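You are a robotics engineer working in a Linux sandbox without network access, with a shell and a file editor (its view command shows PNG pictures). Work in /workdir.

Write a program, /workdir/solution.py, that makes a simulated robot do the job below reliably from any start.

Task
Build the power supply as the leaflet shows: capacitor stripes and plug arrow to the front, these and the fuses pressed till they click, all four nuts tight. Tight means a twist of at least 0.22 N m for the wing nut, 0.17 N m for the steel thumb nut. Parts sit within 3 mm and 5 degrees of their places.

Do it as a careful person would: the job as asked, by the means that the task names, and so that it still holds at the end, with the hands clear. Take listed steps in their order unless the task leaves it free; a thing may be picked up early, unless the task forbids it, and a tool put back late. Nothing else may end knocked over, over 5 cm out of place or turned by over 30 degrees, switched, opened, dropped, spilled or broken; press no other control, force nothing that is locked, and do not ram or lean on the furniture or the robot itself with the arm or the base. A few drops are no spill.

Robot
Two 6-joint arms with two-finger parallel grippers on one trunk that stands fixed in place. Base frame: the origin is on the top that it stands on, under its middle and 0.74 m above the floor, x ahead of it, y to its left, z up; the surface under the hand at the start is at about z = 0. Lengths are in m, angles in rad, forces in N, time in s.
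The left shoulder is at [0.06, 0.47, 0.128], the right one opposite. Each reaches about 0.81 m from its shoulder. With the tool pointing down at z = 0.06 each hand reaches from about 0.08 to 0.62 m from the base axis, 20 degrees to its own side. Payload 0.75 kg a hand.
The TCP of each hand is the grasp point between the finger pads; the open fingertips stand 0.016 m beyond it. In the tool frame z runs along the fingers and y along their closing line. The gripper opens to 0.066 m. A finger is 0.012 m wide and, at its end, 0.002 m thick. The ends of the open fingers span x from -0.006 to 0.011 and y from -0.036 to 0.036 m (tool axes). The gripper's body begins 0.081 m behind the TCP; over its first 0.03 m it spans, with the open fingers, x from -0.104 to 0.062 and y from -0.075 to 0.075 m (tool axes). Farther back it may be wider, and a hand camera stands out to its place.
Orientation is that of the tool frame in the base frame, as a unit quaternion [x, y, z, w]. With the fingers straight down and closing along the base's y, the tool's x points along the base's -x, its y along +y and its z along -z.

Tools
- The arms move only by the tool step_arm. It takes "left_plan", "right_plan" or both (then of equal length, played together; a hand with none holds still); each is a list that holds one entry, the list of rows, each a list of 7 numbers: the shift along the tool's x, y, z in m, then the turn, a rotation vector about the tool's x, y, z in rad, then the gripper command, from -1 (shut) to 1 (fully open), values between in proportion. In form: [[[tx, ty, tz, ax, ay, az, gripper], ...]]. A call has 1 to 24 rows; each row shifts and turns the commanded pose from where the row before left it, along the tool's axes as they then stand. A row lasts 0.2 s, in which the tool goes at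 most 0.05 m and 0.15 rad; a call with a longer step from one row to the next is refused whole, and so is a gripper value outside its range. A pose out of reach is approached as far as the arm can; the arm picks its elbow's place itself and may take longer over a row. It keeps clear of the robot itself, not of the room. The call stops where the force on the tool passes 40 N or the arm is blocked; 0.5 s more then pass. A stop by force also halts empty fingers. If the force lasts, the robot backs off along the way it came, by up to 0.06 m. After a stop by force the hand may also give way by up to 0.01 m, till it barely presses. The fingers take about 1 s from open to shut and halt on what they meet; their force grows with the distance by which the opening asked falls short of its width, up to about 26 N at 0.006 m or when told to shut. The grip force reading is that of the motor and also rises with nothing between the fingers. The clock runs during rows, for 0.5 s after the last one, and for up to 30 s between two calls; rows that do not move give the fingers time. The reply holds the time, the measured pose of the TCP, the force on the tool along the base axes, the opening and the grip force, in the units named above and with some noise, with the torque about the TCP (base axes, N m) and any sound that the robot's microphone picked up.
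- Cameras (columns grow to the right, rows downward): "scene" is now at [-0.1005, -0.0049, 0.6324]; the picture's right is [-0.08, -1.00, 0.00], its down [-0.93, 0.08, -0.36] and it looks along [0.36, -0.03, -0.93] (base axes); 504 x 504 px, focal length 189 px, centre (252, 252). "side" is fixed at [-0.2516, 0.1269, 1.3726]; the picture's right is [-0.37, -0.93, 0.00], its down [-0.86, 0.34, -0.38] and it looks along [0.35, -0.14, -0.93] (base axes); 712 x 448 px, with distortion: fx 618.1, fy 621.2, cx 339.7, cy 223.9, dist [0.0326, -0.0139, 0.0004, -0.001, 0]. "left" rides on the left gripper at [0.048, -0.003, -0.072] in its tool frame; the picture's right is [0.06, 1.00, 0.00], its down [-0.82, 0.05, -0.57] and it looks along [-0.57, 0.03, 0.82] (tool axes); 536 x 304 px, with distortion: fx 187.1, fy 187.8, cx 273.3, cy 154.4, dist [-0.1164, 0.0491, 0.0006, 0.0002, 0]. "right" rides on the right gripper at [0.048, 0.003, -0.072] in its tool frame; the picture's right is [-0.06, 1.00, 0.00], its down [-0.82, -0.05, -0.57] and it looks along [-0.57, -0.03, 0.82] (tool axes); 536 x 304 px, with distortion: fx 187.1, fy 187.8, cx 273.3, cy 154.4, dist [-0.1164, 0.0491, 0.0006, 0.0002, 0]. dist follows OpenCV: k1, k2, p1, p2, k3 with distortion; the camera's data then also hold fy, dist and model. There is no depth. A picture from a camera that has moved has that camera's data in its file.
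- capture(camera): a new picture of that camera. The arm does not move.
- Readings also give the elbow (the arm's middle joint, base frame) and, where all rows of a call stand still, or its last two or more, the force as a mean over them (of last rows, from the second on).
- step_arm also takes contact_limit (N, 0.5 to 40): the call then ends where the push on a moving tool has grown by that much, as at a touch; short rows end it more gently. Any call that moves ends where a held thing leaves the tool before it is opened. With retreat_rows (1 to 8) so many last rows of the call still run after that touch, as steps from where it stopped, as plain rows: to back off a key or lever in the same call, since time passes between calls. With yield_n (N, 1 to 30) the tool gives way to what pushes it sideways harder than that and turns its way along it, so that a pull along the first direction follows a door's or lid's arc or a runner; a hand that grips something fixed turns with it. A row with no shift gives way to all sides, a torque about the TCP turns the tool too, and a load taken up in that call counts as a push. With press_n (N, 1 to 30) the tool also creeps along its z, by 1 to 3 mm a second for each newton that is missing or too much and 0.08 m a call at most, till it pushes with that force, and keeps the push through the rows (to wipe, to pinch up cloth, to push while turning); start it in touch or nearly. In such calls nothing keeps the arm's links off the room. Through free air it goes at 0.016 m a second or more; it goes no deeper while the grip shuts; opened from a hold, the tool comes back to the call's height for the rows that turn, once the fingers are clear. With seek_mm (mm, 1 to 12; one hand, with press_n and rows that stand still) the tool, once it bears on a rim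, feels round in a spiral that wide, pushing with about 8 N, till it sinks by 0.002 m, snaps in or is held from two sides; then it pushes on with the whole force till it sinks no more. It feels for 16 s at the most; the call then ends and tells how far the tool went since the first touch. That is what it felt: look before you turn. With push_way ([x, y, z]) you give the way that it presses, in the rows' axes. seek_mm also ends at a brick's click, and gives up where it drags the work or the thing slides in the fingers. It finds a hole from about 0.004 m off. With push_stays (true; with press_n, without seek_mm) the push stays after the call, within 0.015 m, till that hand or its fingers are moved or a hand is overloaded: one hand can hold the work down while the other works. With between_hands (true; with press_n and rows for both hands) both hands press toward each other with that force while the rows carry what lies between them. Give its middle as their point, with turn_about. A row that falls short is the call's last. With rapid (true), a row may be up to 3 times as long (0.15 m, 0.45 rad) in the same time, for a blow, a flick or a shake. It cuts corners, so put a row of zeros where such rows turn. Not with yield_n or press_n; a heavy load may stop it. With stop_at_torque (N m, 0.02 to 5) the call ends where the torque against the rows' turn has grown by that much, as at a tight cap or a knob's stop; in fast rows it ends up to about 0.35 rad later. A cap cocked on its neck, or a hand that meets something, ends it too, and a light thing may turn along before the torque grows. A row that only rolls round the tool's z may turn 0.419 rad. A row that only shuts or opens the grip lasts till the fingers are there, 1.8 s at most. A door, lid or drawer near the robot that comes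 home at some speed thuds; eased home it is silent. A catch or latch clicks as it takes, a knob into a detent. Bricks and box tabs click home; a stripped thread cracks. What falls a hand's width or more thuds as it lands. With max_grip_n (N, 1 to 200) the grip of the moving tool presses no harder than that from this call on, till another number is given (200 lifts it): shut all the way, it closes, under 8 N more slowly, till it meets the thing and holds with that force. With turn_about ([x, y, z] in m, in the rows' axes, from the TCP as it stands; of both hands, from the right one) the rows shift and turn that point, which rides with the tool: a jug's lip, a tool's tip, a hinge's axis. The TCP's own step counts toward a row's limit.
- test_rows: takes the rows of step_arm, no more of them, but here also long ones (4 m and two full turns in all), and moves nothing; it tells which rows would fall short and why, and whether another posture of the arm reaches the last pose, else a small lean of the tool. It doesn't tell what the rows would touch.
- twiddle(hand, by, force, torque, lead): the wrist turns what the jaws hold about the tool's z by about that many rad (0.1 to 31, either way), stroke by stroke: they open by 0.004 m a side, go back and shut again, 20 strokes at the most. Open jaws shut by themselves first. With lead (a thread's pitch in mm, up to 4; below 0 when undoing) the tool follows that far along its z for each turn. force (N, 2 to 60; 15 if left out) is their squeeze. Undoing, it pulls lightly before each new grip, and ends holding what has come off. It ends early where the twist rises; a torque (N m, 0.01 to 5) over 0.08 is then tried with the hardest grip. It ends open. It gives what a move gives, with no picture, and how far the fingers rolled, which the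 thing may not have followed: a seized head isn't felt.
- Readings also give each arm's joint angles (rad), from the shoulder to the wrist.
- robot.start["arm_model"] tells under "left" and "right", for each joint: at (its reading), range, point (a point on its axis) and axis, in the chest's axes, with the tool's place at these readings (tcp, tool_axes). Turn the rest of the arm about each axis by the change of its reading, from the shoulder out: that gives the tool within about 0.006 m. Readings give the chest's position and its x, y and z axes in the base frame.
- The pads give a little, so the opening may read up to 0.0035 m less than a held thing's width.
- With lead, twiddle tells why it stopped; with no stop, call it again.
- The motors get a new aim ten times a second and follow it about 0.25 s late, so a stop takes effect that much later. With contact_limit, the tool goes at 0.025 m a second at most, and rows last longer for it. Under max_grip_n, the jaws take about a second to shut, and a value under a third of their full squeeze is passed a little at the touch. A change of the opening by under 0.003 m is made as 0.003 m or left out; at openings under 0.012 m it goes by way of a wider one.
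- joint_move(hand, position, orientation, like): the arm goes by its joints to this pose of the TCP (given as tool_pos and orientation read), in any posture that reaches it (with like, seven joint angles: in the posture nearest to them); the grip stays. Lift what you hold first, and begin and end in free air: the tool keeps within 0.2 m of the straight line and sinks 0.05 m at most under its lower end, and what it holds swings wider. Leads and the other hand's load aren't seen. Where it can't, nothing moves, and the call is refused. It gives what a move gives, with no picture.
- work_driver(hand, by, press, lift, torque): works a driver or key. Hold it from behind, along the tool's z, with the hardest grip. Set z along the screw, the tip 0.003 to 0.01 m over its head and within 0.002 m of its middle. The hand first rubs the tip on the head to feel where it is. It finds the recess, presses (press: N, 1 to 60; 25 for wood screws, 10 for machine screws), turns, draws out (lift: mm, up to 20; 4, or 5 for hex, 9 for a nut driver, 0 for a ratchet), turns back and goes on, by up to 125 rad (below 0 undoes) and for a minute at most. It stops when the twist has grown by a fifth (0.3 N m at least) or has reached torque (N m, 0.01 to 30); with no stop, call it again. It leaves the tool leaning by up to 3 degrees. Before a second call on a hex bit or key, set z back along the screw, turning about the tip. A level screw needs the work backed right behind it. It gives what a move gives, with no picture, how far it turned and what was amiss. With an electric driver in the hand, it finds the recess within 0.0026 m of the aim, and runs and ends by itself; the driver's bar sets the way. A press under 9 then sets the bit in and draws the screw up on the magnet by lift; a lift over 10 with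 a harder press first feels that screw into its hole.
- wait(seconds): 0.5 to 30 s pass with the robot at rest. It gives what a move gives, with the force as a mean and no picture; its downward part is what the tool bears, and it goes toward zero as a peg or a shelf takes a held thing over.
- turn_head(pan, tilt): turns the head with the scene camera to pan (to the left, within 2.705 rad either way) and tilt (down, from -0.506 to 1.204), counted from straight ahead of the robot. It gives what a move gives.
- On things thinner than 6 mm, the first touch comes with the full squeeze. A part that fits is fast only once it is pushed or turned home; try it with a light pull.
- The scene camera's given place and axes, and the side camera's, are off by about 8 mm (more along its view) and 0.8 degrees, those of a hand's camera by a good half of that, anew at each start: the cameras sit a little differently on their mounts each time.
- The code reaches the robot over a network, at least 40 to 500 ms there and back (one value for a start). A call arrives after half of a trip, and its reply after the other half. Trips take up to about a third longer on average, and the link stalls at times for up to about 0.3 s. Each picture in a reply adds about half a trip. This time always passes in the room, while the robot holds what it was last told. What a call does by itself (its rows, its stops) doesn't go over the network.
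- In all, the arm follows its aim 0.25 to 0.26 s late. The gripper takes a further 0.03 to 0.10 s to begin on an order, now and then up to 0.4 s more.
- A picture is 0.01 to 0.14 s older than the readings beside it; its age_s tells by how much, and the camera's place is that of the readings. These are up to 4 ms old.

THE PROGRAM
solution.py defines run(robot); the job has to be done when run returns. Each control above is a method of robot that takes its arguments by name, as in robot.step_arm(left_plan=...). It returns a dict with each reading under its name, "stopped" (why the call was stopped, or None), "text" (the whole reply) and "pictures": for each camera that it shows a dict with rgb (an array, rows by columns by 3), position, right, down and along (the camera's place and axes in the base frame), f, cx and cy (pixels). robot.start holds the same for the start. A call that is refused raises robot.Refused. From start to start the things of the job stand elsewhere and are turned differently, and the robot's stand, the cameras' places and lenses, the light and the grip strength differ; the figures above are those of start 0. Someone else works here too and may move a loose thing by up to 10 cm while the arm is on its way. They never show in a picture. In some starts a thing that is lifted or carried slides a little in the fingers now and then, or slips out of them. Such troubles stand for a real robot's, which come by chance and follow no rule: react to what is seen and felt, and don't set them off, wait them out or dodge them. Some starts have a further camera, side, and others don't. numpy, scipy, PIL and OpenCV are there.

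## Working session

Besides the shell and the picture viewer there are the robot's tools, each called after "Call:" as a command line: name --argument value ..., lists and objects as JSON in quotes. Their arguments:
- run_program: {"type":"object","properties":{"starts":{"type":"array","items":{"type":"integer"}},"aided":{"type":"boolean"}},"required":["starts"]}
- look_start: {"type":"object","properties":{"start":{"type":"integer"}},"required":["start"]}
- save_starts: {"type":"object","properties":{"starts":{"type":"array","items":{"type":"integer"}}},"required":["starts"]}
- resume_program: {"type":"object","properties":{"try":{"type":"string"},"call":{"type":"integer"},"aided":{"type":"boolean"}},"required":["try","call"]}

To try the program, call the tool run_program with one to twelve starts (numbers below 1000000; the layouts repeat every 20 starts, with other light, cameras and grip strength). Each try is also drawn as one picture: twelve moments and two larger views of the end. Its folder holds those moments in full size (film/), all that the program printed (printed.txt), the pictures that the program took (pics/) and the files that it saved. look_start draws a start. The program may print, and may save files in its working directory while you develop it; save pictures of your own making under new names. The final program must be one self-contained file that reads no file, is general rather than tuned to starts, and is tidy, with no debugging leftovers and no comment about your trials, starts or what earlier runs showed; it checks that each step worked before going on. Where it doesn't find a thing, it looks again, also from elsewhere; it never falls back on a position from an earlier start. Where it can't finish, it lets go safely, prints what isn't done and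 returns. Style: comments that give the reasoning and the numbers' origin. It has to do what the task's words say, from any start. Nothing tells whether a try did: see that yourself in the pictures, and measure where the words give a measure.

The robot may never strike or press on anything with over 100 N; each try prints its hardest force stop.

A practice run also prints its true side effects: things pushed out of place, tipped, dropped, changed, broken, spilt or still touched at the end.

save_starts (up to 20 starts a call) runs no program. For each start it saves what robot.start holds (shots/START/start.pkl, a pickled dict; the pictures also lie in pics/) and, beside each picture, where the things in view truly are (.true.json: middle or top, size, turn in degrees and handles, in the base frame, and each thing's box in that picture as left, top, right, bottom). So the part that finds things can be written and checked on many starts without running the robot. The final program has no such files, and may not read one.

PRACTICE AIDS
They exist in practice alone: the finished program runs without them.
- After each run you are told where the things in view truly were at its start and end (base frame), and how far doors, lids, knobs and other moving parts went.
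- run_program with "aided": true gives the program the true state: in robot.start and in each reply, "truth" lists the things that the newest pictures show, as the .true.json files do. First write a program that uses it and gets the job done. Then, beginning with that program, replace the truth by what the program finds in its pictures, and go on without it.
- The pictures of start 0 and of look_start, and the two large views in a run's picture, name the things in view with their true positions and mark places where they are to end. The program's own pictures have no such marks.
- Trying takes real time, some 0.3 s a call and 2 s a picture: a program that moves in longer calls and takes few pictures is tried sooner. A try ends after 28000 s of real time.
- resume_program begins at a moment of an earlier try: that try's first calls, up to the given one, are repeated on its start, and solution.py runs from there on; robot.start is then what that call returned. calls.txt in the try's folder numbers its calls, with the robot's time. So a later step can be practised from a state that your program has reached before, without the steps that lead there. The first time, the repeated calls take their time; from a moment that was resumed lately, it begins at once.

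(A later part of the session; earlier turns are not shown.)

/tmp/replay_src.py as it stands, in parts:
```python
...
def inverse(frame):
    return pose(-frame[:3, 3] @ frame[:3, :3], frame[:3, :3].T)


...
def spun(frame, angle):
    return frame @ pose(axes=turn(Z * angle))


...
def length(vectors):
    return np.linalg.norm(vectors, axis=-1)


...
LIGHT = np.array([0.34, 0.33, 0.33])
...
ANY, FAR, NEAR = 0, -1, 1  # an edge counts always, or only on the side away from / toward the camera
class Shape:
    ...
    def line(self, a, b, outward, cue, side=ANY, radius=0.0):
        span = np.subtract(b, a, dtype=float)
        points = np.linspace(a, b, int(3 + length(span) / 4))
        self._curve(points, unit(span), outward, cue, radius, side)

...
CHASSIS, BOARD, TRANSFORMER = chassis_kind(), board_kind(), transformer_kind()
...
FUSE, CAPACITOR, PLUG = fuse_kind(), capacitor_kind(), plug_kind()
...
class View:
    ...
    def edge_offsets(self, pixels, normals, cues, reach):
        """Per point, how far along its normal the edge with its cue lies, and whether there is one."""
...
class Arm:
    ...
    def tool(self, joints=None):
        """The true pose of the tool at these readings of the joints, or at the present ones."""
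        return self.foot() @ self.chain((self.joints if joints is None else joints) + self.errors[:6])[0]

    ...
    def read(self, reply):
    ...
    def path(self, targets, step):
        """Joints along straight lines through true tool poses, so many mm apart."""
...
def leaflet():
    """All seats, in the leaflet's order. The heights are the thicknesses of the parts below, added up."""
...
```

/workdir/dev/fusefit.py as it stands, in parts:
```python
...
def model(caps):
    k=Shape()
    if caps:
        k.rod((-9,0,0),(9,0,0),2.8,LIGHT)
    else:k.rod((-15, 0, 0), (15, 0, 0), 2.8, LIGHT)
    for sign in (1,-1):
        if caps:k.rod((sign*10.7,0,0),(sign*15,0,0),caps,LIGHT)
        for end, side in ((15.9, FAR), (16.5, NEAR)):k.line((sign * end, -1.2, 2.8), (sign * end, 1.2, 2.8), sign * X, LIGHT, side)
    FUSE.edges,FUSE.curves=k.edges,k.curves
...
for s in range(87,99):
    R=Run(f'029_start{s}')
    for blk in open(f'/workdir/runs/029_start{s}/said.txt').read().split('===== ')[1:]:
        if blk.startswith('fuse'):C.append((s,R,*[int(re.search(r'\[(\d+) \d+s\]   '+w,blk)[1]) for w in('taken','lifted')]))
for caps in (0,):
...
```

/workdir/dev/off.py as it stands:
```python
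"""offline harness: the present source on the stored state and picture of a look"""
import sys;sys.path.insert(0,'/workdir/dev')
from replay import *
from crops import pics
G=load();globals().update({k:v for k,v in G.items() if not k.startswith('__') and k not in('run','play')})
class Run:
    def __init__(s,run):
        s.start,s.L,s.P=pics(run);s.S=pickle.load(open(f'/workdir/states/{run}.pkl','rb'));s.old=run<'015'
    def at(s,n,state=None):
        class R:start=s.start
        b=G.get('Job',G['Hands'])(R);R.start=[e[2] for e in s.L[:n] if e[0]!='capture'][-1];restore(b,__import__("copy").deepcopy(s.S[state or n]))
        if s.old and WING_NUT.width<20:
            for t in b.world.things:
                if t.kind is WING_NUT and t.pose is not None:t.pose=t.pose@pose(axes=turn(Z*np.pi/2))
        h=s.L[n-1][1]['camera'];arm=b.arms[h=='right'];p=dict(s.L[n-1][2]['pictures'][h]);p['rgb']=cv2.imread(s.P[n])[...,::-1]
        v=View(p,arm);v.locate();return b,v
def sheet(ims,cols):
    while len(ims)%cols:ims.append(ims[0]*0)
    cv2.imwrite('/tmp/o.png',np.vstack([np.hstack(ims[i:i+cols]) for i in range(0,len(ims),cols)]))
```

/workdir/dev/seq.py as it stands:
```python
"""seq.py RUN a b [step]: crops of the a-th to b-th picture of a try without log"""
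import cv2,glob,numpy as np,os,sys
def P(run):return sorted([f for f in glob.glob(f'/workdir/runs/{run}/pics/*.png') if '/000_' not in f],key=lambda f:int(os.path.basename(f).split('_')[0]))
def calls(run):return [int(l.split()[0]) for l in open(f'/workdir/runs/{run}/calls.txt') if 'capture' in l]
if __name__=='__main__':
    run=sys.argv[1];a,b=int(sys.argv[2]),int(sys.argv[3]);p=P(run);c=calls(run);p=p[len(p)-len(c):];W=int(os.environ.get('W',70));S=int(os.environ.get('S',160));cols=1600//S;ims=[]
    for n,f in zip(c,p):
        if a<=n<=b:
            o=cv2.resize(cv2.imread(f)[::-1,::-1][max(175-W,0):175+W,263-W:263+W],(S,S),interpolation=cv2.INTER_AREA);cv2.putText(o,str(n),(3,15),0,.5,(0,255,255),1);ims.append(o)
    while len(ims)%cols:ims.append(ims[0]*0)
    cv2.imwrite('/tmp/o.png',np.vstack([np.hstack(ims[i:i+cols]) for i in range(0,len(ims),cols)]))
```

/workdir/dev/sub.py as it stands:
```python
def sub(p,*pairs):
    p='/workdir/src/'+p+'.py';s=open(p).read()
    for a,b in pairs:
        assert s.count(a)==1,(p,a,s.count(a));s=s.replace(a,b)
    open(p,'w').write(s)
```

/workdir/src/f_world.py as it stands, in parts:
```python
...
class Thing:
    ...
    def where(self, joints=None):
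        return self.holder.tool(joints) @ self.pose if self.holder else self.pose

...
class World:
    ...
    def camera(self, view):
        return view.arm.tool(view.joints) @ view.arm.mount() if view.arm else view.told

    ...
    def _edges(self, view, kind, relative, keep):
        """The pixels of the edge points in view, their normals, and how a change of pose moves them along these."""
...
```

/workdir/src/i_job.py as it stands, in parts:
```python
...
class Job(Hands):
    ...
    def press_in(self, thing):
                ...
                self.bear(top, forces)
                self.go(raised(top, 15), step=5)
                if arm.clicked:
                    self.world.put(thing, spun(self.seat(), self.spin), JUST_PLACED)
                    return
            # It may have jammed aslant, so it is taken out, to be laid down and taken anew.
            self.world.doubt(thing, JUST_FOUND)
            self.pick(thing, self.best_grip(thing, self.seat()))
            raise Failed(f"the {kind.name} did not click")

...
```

View /tmp/o2.png

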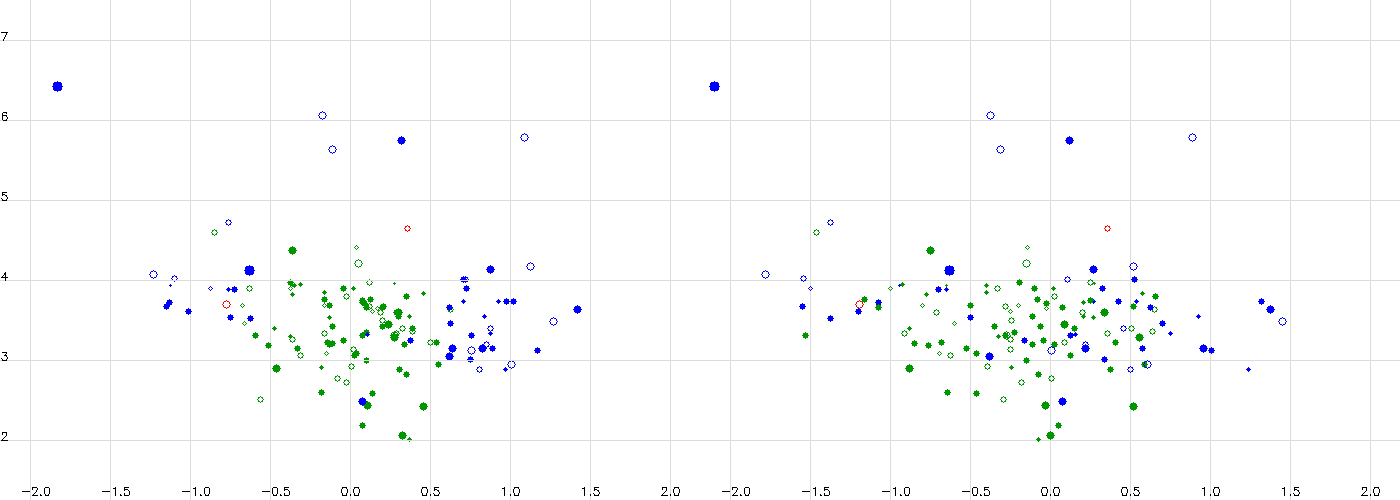

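View /tmp/o.png

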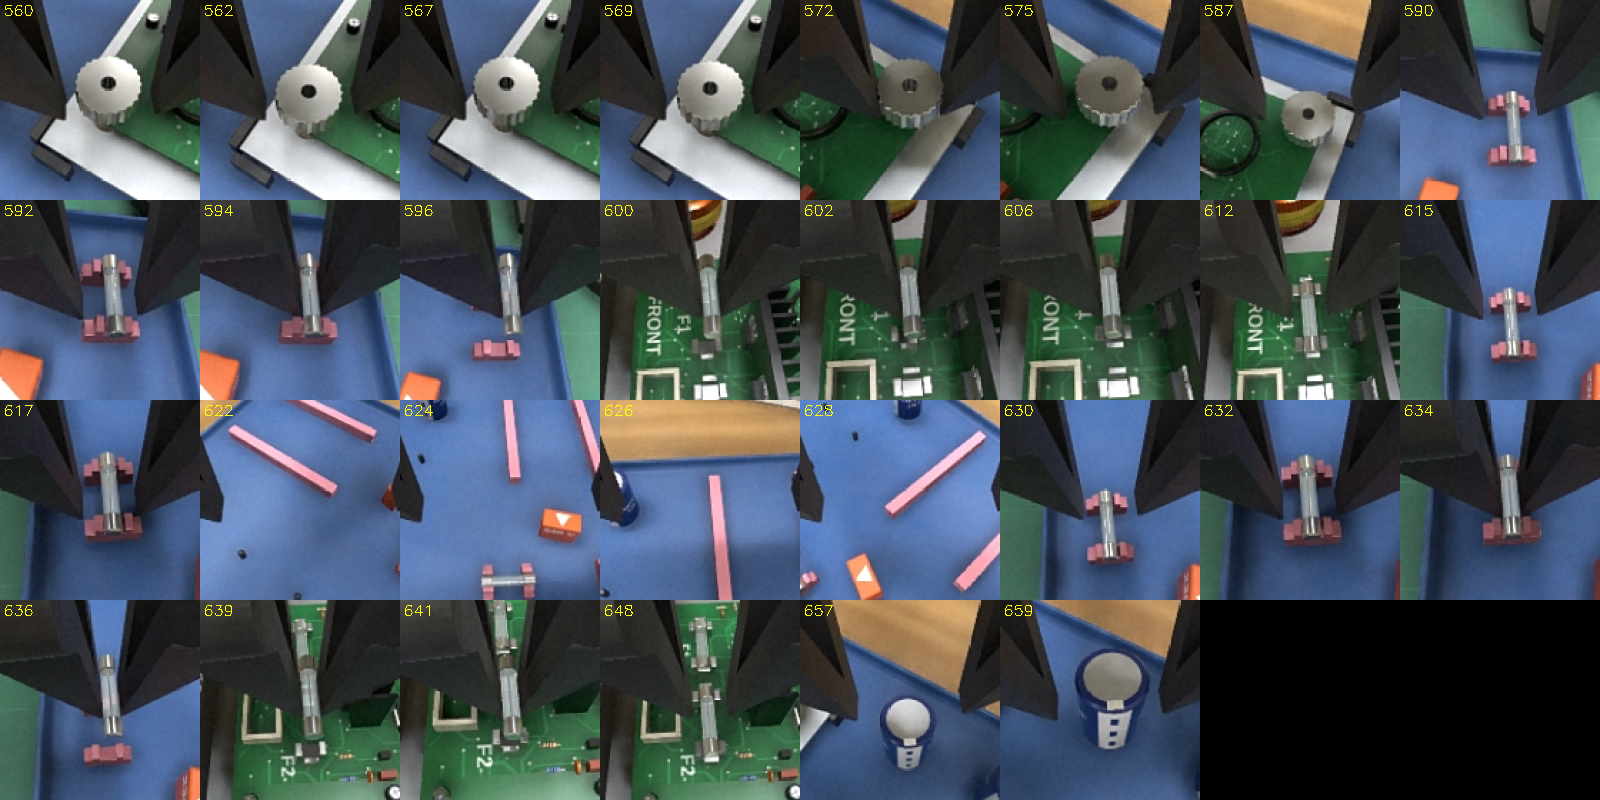

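```bash
cd /workdir && export OMP_NUM_THREADS=1 OPENBLAS_NUM_THREADS=1 && ls runs/029_start87/pics | wc -l; cat > /tmp/t.py <<'E'
exec(open('/workdir/dev/fusefit.py').read().split('C=[]')[0])
G_={}
for s in range(87,99):
    R=Run(f'029_start{s}')
    for blk in open(f'/workdir/runs/029_start{s}/said.txt').read().split('===== ')[1:]:
        if blk.startswith('fuse') and 'not click' not in blk:
            N=lambda w:[int(n) for n in re.findall(r'\[(\d+) \d+s\]   '+w,blk)]
            for name,n in (('far',N('confirm')[0]),('near',N('confirm')[1]),('taken',N('taken')[0]),('lifted',N('lifted')[0]),('over',N('over')[0]),('left',N('left')[0])):
                b,v=R.at(n);t=min([t for t in b.world.things if t.kind is FUSE],key=lambda t:length(t.where()[:3,3]-v.arm.tool()[:3,3]))
                f=t.where(v.joints)
                if name=='left':
                    if blk.split('   left')[0].count('snap')==0:continue
                    B=next(x for x in b.world.things if x.kind is BOARD).pose
                    f=min([B@S.place for S in leaflet() if S.kind is FUSE],key=lambda g:length((g-f)[:3,3]))
                rel=inverse(b.world.camera(v))@f
                if inverse(rel)[0,3]<0:rel=spun(rel,np.pi)
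                keep,u,nn,sl=b.world._edges(v,FUSE,rel,FUSE.edges[:,12]==0);off,ok=v.edge_offsets(u,nn,FUSE.edges[keep,9:12],3);x=FUSE.edges[keep,0]+off/sl[:,0]
                G_.setdefault(name,[]).append([np.median(x[(x<0)&ok]) if ((x<0)&ok).any() else np.nan,np.median(x[(x>0)&ok]) if ((x>0)&ok).any() else np.nan])
for k,a in G_.items():
    a=np.array(a);print(k,len(a),'ends',np.nanmedian(a,0),np.nanstd(a,0),'length',np.sort(a[:,1]-a[:,0]).round(1))
E
python3 /tmp/t.py
```

```text
414
far 23 ends [-15.85  16.  ] [0.22 0.21] length [31.4 31.6 31.6 31.7 31.7 31.7 31.7 31.7 31.8 31.8 31.8 31.8 31.9 31.9 31.9 31.9 32.  32.  32.  32.  32.1 32.1 32.2]
near 23 ends [-15.88  16.31] [0.26 0.26] length [31.3 31.9 31.9 32.  32.  32.  32.  32.  32.1 32.1 32.1 32.1 32.1 32.2 32.2 32.2 32.3 32.3 32.3 32.4 32.4 32.4 32.5]
taken 23 ends [-16.02  16.1 ] [0.4  0.39] length [31.6 31.7 31.7 31.8 31.9 31.9 32.  32.  32.  32.1 32.1 32.1 32.1 32.1 32.2 32.2 32.3 32.4 32.4 32.4 32.5 32.5 32.5]
lifted 23 ends [-15.81  16.29] [0.22 0.26] length [31.4 31.6 31.6 31.7 31.7 31.8 31.9 31.9 31.9 31.9 32.  32.  32.  32.  32.1 32.2 32.3 32.3 32.3 32.4 32.6 32.6 32.8]
over 23 ends [-15.79  16.55] [0.81 0.63] length [29.9 31.5 31.6 31.9 32.  32.1 32.2 32.2 32.2 32.3 32.3 32.3 32.4 32.4 32.5 32.9 33.3 33.7 34.9 35.1 35.4  nan  nan]
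left 15 ends [-17.41  16.71] [0.24 0.98] length [32.8 33.3 33.5 33.6 33.8 33.9 34.  34.3 34.4 34.4 34.6 34.8 35.2 36.3 36.7]
```

```bash
cd /workdir && export OMP_NUM_THREADS=1 OPENBLAS_NUM_THREADS=1 && python3 - <<'E'
import sys;sys.path.insert(0,'dev')
from sub import sub
sub('c_kinds',("""        for end, side in ((15.9, FAR), (16.5, NEAR)):  # the near end shows its face, and so looks longer
            kind.line((sign * end, -1.2, 2.8), (sign * end, 1.2, 2.8), sign * X, LIGHT, side)
""","""        kind.line((sign * 16, -1.2, 2.8), (sign * 16, 1.2, 2.8), sign * X, LIGHT)
"""))
sub('h_hands',("NEAR_AXIS = 1.5, 2.0, 0.7","NEAR_AXIS = 1.5, 2.2, 0.7"))
E
sed -i 's/((15.9, FAR), (16.5, NEAR))/((16, ANY),)/' dev/fusefit.py; python3 dev/fusefit.py; (python3 dev/surv.py 029_start{87..92} > /tmp/a.txt & python3 dev/surv.py 029_start{93..98} > /tmp/b.txt; wait); cat /tmp/a.txt /tmp/b.txt;  W=125 S=160 python3 dev/seq.py 030_start105 85 150; cp /tmp/o.png /tmp/o2.png; W=125 S=160 python3 dev/seq.py 030_start101 335 465
```

```text
0 accepted [2.   2.   1.96] none [0 0 0] mean [-0.12  0.09  0.3 ] sd [0.34 0.33 0.32]
029_start87 20 s 
029_start88 20 s 
029_start89 21 s 
029_start90 20 s capacitor MISSING; 
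029_start91 20 s 
029_start92 20 s 
029_start93 20 s capacitor [-0.37  0.26  0.44] -31; 
029_start94 20 s 
029_start95 21 s 
029_start96 22 s 
029_start97 21 s 
029_start98 19 s 
```

View /tmp/o2.png

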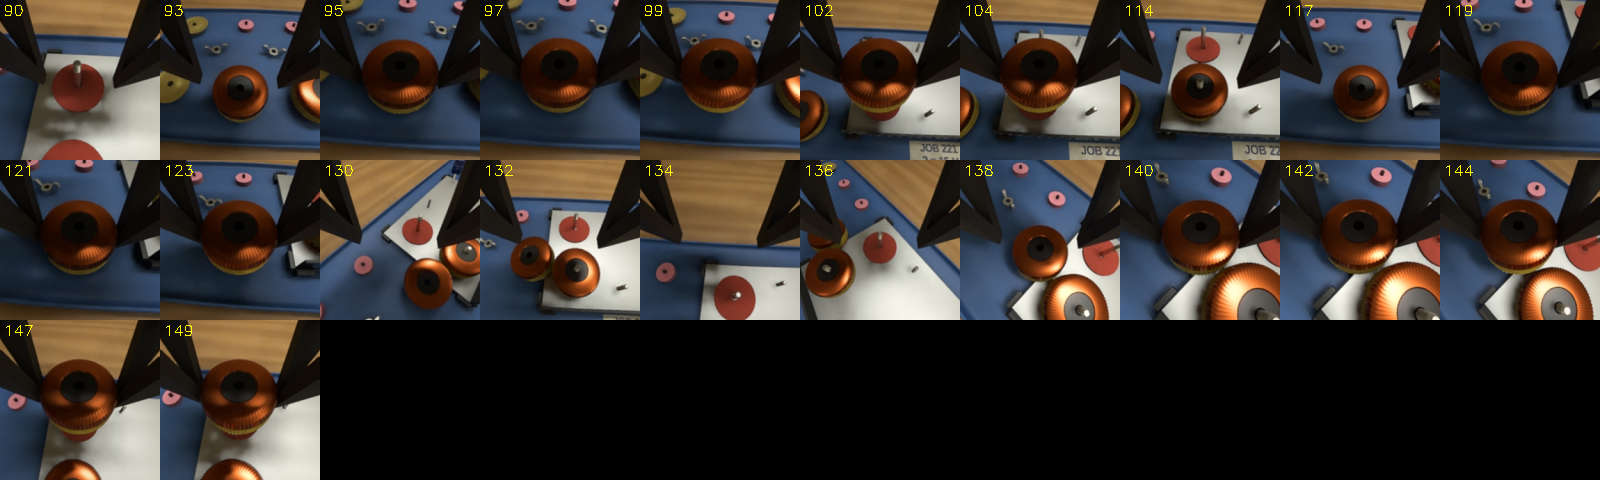

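View /tmp/o.png

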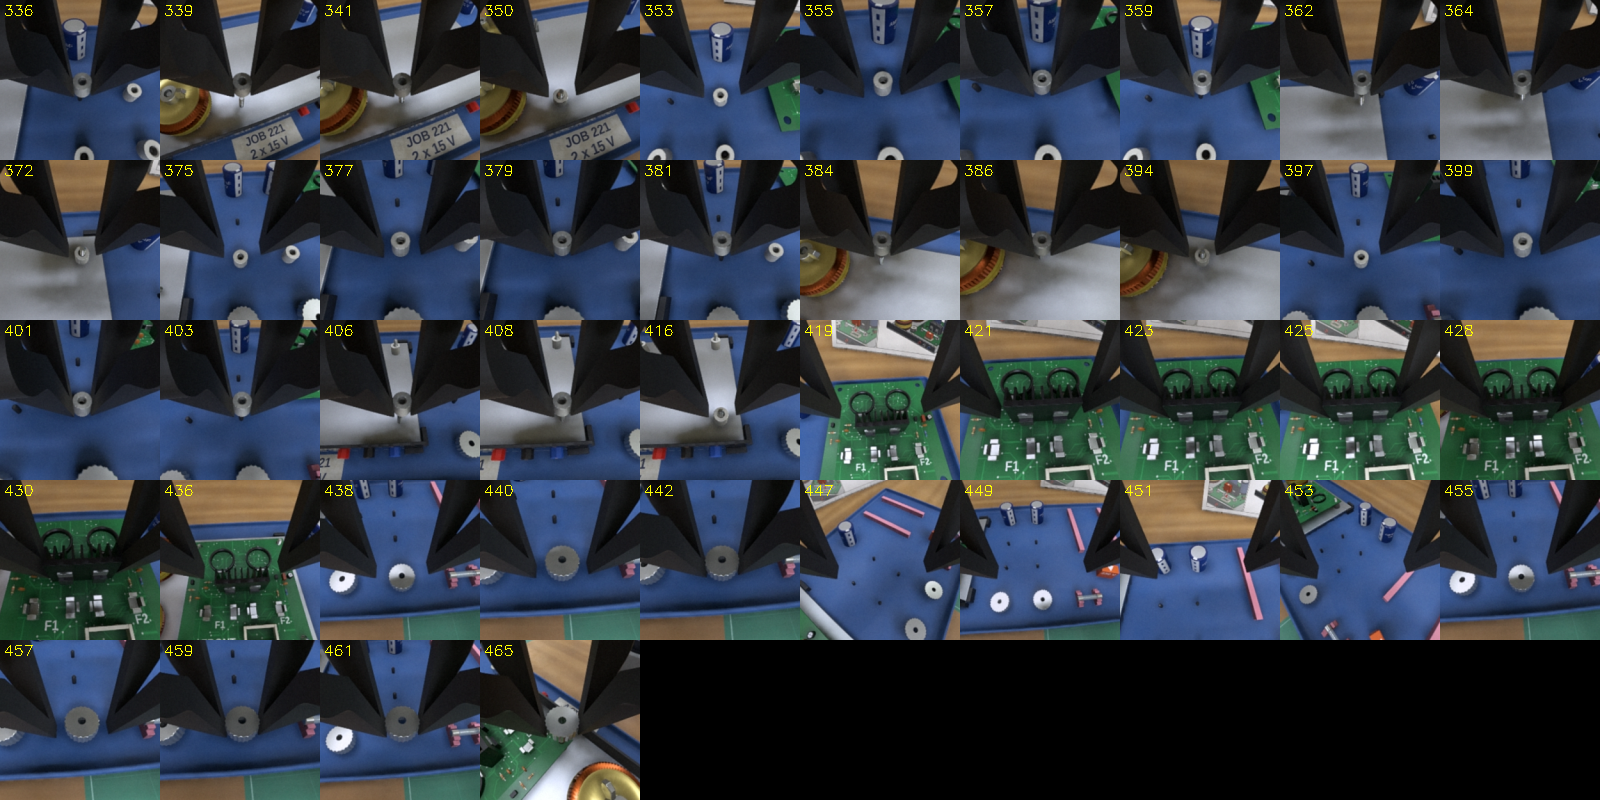

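```bash
cd /workdir && ls && ls src dev keep | head -100 && cmp solution.py keep/solution_030.py && wc solution.py && diff -r src keep/src_030; ls runs | tail -30; ls runs/029_start93 runs/030_start99
```

```text
dev
keep
pics
runs
shots
solution.py
src
start0
states
dev:
ba.py
base0.py
build.py
calls.py
crops.py
drops.py
exp_drop.py
exp_drop2.py
exp_drop3.py
exp_probe.py
exp_pull.py
exp_shape.py
exp_test.py
exp_tip.py
fallen.py
find0.py
find1.py
find2.py
finds.py
findsnap.py
fits.py
fusefit.py
fuses.py
geofit.py
joints.py
kin0.py
lead.py
mock.py
mont.py
off.py
ortho.py
pulls.py
pure.py
refind.py
replay.py
seq.py
shape.py
showlead.py
slides.py
snap.py
speed.py
stalls.py
starts.py
state.py
sub.py
surv.py
tail.py
tight.py
tight2.py
tumb.py
tumb2.py

keep:
solution_023.py
solution_030.py
src_015
src_017
src_018
src_019
src_020
src_021
src_023
src_024
src_029
src_030
src_anyattitude

src:
a_base.py
b_shape.py
c_kinds.py
d_view.py
e_arm.py
f_world.py
g_bench.py
h_hands.py
i_job.py
z_run.py
 1928 12665 98204 solution.py
diff -r src/c_kinds.py keep/src_030/c_kinds.py
170c170,171
<         kind.line((sign * 16, -1.2, 2.8), (sign * 16, 1.2, 2.8), sign * X, LIGHT)
---
>         for end, side in ((15.9, FAR), (16.5, NEAR)):  # the near end shows its face, and so looks longer
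>             kind.line((sign * end, -1.2, 2.8), (sign * end, 1.2, 2.8), sign * X, LIGHT, side)
diff -r src/h_hands.py keep/src_030/h_hands.py
11c11
< MID_PAD, MID_TIP, NEAR_AXIS = 1.5, 2.2, 0.7
---
> MID_PAD, MID_TIP, NEAR_AXIS = 1.5, 2.0, 0.7
028_start10
028_start5
028_start6
028_start7
028_start8
028_start9
029_start87
029_start88
029_start89
029_start90
029_start91
029_start92
029_start93
029_start94
029_start95
029_start96
029_start97
029_start98
030_start100
030_start101
030_start102
030_start103
030_start104
030_start105
030_start106
030_start107
030_start108
030_start109
030_start110
030_start99
runs/029_start93:
calls.txt
film
film.png
log.pkl
pics
printed.txt
said.txt
solution.py

runs/030_start99:
calls.txt
film
film.png
pics
printed.txt
solution.py
```

```bash
cd /workdir && grep -n -i "capac\|twist" runs/029_start93/said.txt | head -80; cat dev/seq.py; cat dev/crops.py
```

```text
449:[636 1108s] ===== capacitor
456:[646 1125s]   height capacitor 0.0 0.49 0.49
457:[646 1125s]   twist -179.65 [ 1.46  0.19 40.1 ]
459:[649 1130s]   height capacitor 0.0 0.48 0.48
460:[649 1130s]   twist -179.64 [ 1.5  0.3 40.1]
461:[651 1133s]   height capacitor 0.0 0.5 0.5
462:[651 1133s]   twist -179.79 [ 1.53  0.34 40.15]
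466:[654 1136s]   height capacitor 0.0 0.48 0.48
467:[654 1136s]   twist -179.61 [ 1.57  0.36 40.18]
473:[660 1145s] ===== capacitor
480:[669 1158s]   height capacitor 0.0 0.38 0.38
481:[669 1158s]   twist 149.4 [ 1.9   0.03 39.14]
483:[672 1163s]   height capacitor 0.0 0.52 0.52
484:[672 1163s]   twist 149.01 [ 2.08 -0.12 39.26]
485:[674 1165s]   height capacitor 0.0 0.5 0.5
486:[674 1165s]   twist 148.95 [ 2.1  -0.15 39.27]
490:[677 1169s]   height capacitor 0.0 0.49 0.49
491:[677 1169s]   twist 149.14 [ 2.16 -0.17 39.32]
"""seq.py RUN a b [step]: crops of the a-th to b-th picture of a try without log"""
import cv2,glob,numpy as np,os,sys
def P(run):return sorted([f for f in glob.glob(f'/workdir/runs/{run}/pics/*.png') if '/000_' not in f],key=lambda f:int(os.path.basename(f).split('_')[0]))
def calls(run):return [int(l.split()[0]) for l in open(f'/workdir/runs/{run}/calls.txt') if 'capture' in l]
if __name__=='__main__':
    run=sys.argv[1];a,b=int(sys.argv[2]),int(sys.argv[3]);p=P(run);c=calls(run);p=p[len(p)-len(c):];W=int(os.environ.get('W',70));S=int(os.environ.get('S',160));cols=1600//S;ims=[]
    for n,f in zip(c,p):
        if a<=n<=b:
            o=cv2.resize(cv2.imread(f)[::-1,::-1][max(175-W,0):175+W,263-W:263+W],(S,S),interpolation=cv2.INTER_AREA);cv2.putText(o,str(n),(3,15),0,.5,(0,255,255),1);ims.append(o)
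    while len(ims)%cols:ims.append(ims[0]*0)
    cv2.imwrite('/tmp/o.png',np.vstack([np.hstack(ims[i:i+cols]) for i in range(0,len(ims),cols)]))
import sys,os,pickle,cv2,numpy as np
def pics(run):
    d=f'/workdir/runs/{run}';s,L=pickle.load(open(d+'/log.pkl','rb'))
    P=sorted([f for f in os.listdir(d+'/pics') if f.endswith('png') and not f.startswith('000')],key=lambda f:int(f.split('_')[0]))
    idx=[i+1 for i,e in enumerate(L) if e[2]['pictures']];P=P[len(P)-len(idx):]
    return s,L,{i:f'{d}/pics/{p}' for i,p in zip(idx,P)}
if __name__=='__main__':
    W=int(os.environ.get("W",60));Y0=int(os.environ.get("Y",155));ims=[];cols=int(os.environ.get('C',6))
    for a in sys.argv[1:]:
        if '_' in a:s,L,P=pics(a);continue
        n=int(a)
        while n not in P:n-=1
        o=cv2.imread(P[n])[::-1,::-1][Y0-W:Y0+W,263-W:263+W];o=cv2.resize(o,(240,240),interpolation=cv2.INTER_CUBIC);cv2.putText(o,str(n),(3,15),0,.5,(0,255,255),1);ims.append(o)
    while len(ims)%cols:ims.append(ims[0]*0)
    cv2.imwrite('/tmp/o.png',np.vstack([np.hstack(ims[i:i+cols]) for i in range(0,len(ims),cols)]))
```

```bash
cd /workdir && sed -n 445,505p runs/029_start93/said.txt; grep -n "twist" src/*.py | head -60
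```

```text
[632 1103s]   bear 7 [0.12 0.17 2.79] [-0.  2. 11.]
[633 1104s]    >> heard: snap
[633 1104s]   bear 12 [-0.1  -0.11 -0.14] [-0.  0. 14.]
[636 1108s]   left True 0.37 0.33 [0.08 0.06 0.26]
[636 1108s] ===== capacitor
[636 1108s]   grip 0.0 [0. 0. 0.] 15.55 1.97
[640 1117s]   confirm True 0.44
[640 1117s]   approach 0 [ -1.01  -0.08 -35.74]
[642 1120s]   approach 1 [-0.29 -0.26 -0.8 ]
[642 1120s]   confirm True 0.41
[644 1122s]   taken 23.6 [ 1.51  0.   40.04] [ 1.44  0.12 40.04]
[646 1125s]   height capacitor 0.0 0.49 0.49
[646 1125s]   twist -179.65 [ 1.46  0.19 40.1 ]
[646 1125s]   lifted 23.6 [ 1.49  0.25 40.13] [ 0.42  0.15 -0.59]
[649 1130s]   height capacitor 0.0 0.48 0.48
[649 1130s]   twist -179.64 [ 1.5  0.3 40.1]
[651 1133s]   height capacitor 0.0 0.5 0.5
[651 1133s]   twist -179.79 [ 1.53  0.34 40.15]
[651 1133s]   over True [ 0.6  -0.11  9.29]
[652 1135s]   lower 0 [ 0.09 -1.3   4.54] [-0.  0.  1.] 
[653 1136s]   lower 0 [-0.48 -0.26  1.04] [-2. -4.  3.] 
[654 1136s]   height capacitor 0.0 0.48 0.48
[654 1136s]   twist -179.61 [ 1.57  0.36 40.18]
[655 1138s]   bear 10 [-0.39  0.3   0.63] [ 2.  4. 15.]
[656 1140s]   bear 15 [-0.39  0.3   0.56] [-2. -3. 16.]
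[657 1142s]    >> heard: snap
[657 1142s]   bear 20 [-0.4   0.07 -0.44] [ 2.  2. 19.]
[660 1145s]   left True 0.46 0.34 [-0.37 -0.18 -0.09]
[660 1145s] ===== capacitor
[660 1145s]   grip 0.0 [0. 0. 0.] 14.3 1.8
[663 1150s]   confirm True 0.35
[663 1150s]   approach 0 [ -0.12  -0.49 -37.13]
[665 1153s]   approach 1 [0.03 0.65 0.48]
[665 1153s]   confirm True 0.35
[667 1155s]   taken 23.6 [ 1.29  0.   39.03] [ 1.68  0.08 39.05]
[669 1158s]   height capacitor 0.0 0.38 0.38
[669 1158s]   twist 149.4 [ 1.9   0.03 39.14]
[669 1158s]   lifted 23.6 [ 2.03 -0.08 39.17] [-0.26  0.49 30.82]
[672 1163s]   height capacitor 0.0 0.52 0.52
[672 1163s]   twist 149.01 [ 2.08 -0.12 39.26]
[674 1165s]   height capacitor 0.0 0.5 0.5
[674 1165s]   twist 148.95 [ 2.1  -0.15 39.27]
[674 1165s]   over True [-0.09  0.5   9.13]
[675 1167s]   lower 0 [-0.73 -0.69  5.77] [0. 2. 1.] 
[676 1169s]   lower 0 [-0.41 -0.31  1.9 ] [1. 0. 2.] 
[677 1169s]   height capacitor 0.0 0.49 0.49
[677 1169s]   twist 149.14 [ 2.16 -0.17 39.32]
[678 1171s]   bear 10 [-0.27 -0.04  0.67] [-0. -0. 15.]
[679 1172s]    >> heard: snap
[679 1172s]   bear 15 [-0.15  0.06 -0.41] [ 0.  0. 19.]
[682 1176s]   left True 0.39 0.29 [ 0.21 -0.12  0.07]
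[682 1176s] ===== plug
[682 1176s]   grip 0.0 [0. 0. 0.] 10.72 2.54
[685 1181s]   confirm True 0.44
[685 1181s]   approach 0 [  0.36  -1.16 -31.41]
[687 1184s]   approach 1 [-0.6   0.88  0.17]
[687 1184s]   confirm True 0.46
[689 1186s]   taken 22.9 [ 2.1   0.   25.08] [ 1.96  0.   25.07]
[691 1189s]   height plug 0.0 0.48 0.48
[691 1189s]   lifted 22.9 [ 1.99  0.01 25.09] [ 0.    0.19 -0.05]
[694 1194s]   height plug 0.0 0.44 0.44
src/a_base.py:9:a push fit by its click, and a nut by the twist that the wrist bears.
src/e_arm.py:216:        twist = self.jacobian(self.joints, np.zeros(3))
src/e_arm.py:217:        drift = twist * (0.0006 + 0.002 * min(abs(path[-1] - path[0])[:5].max(), 1))
src/e_arm.py:222:        slope = np.hstack([np.linalg.inv(twist), np.diag(friction * self.sense)])
src/h_hands.py:284:        if thing.kind is CAPACITOR:  # it can twist as well, and neither the pads nor its ring square it
src/h_hands.py:287:            TRACE('say', '  twist', heading(thing.pose) * 57.3, thing.pose[:3, 3])
src/i_job.py:280:        # The twist aimed at is well over the one asked for; it is lowered only if the grip can't bear it.
src/i_job.py:293:                self.regrip(nut, 0.0, 2.2)  # nearer the pads' edge, the twist would squeeze the nut out
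src/i_job.py:304:    def tighten(self, twist):
src/i_job.py:305:        """Turns on in small steps till the wrist reads this twist. False if the grip gives way first.
src/i_job.py:314:            while len(readings) < 3 and np.mean(readings) > twist - 0.02:  # one reading is off by 0.025 N m
src/i_job.py:317:            TRACE('say', '  tighten', twist, np.array(readings), arm.opening, carry(inverse(arm.tool()), self.seat()[:3, 3]))
src/i_job.py:320:            if np.mean(readings) > twist:
```

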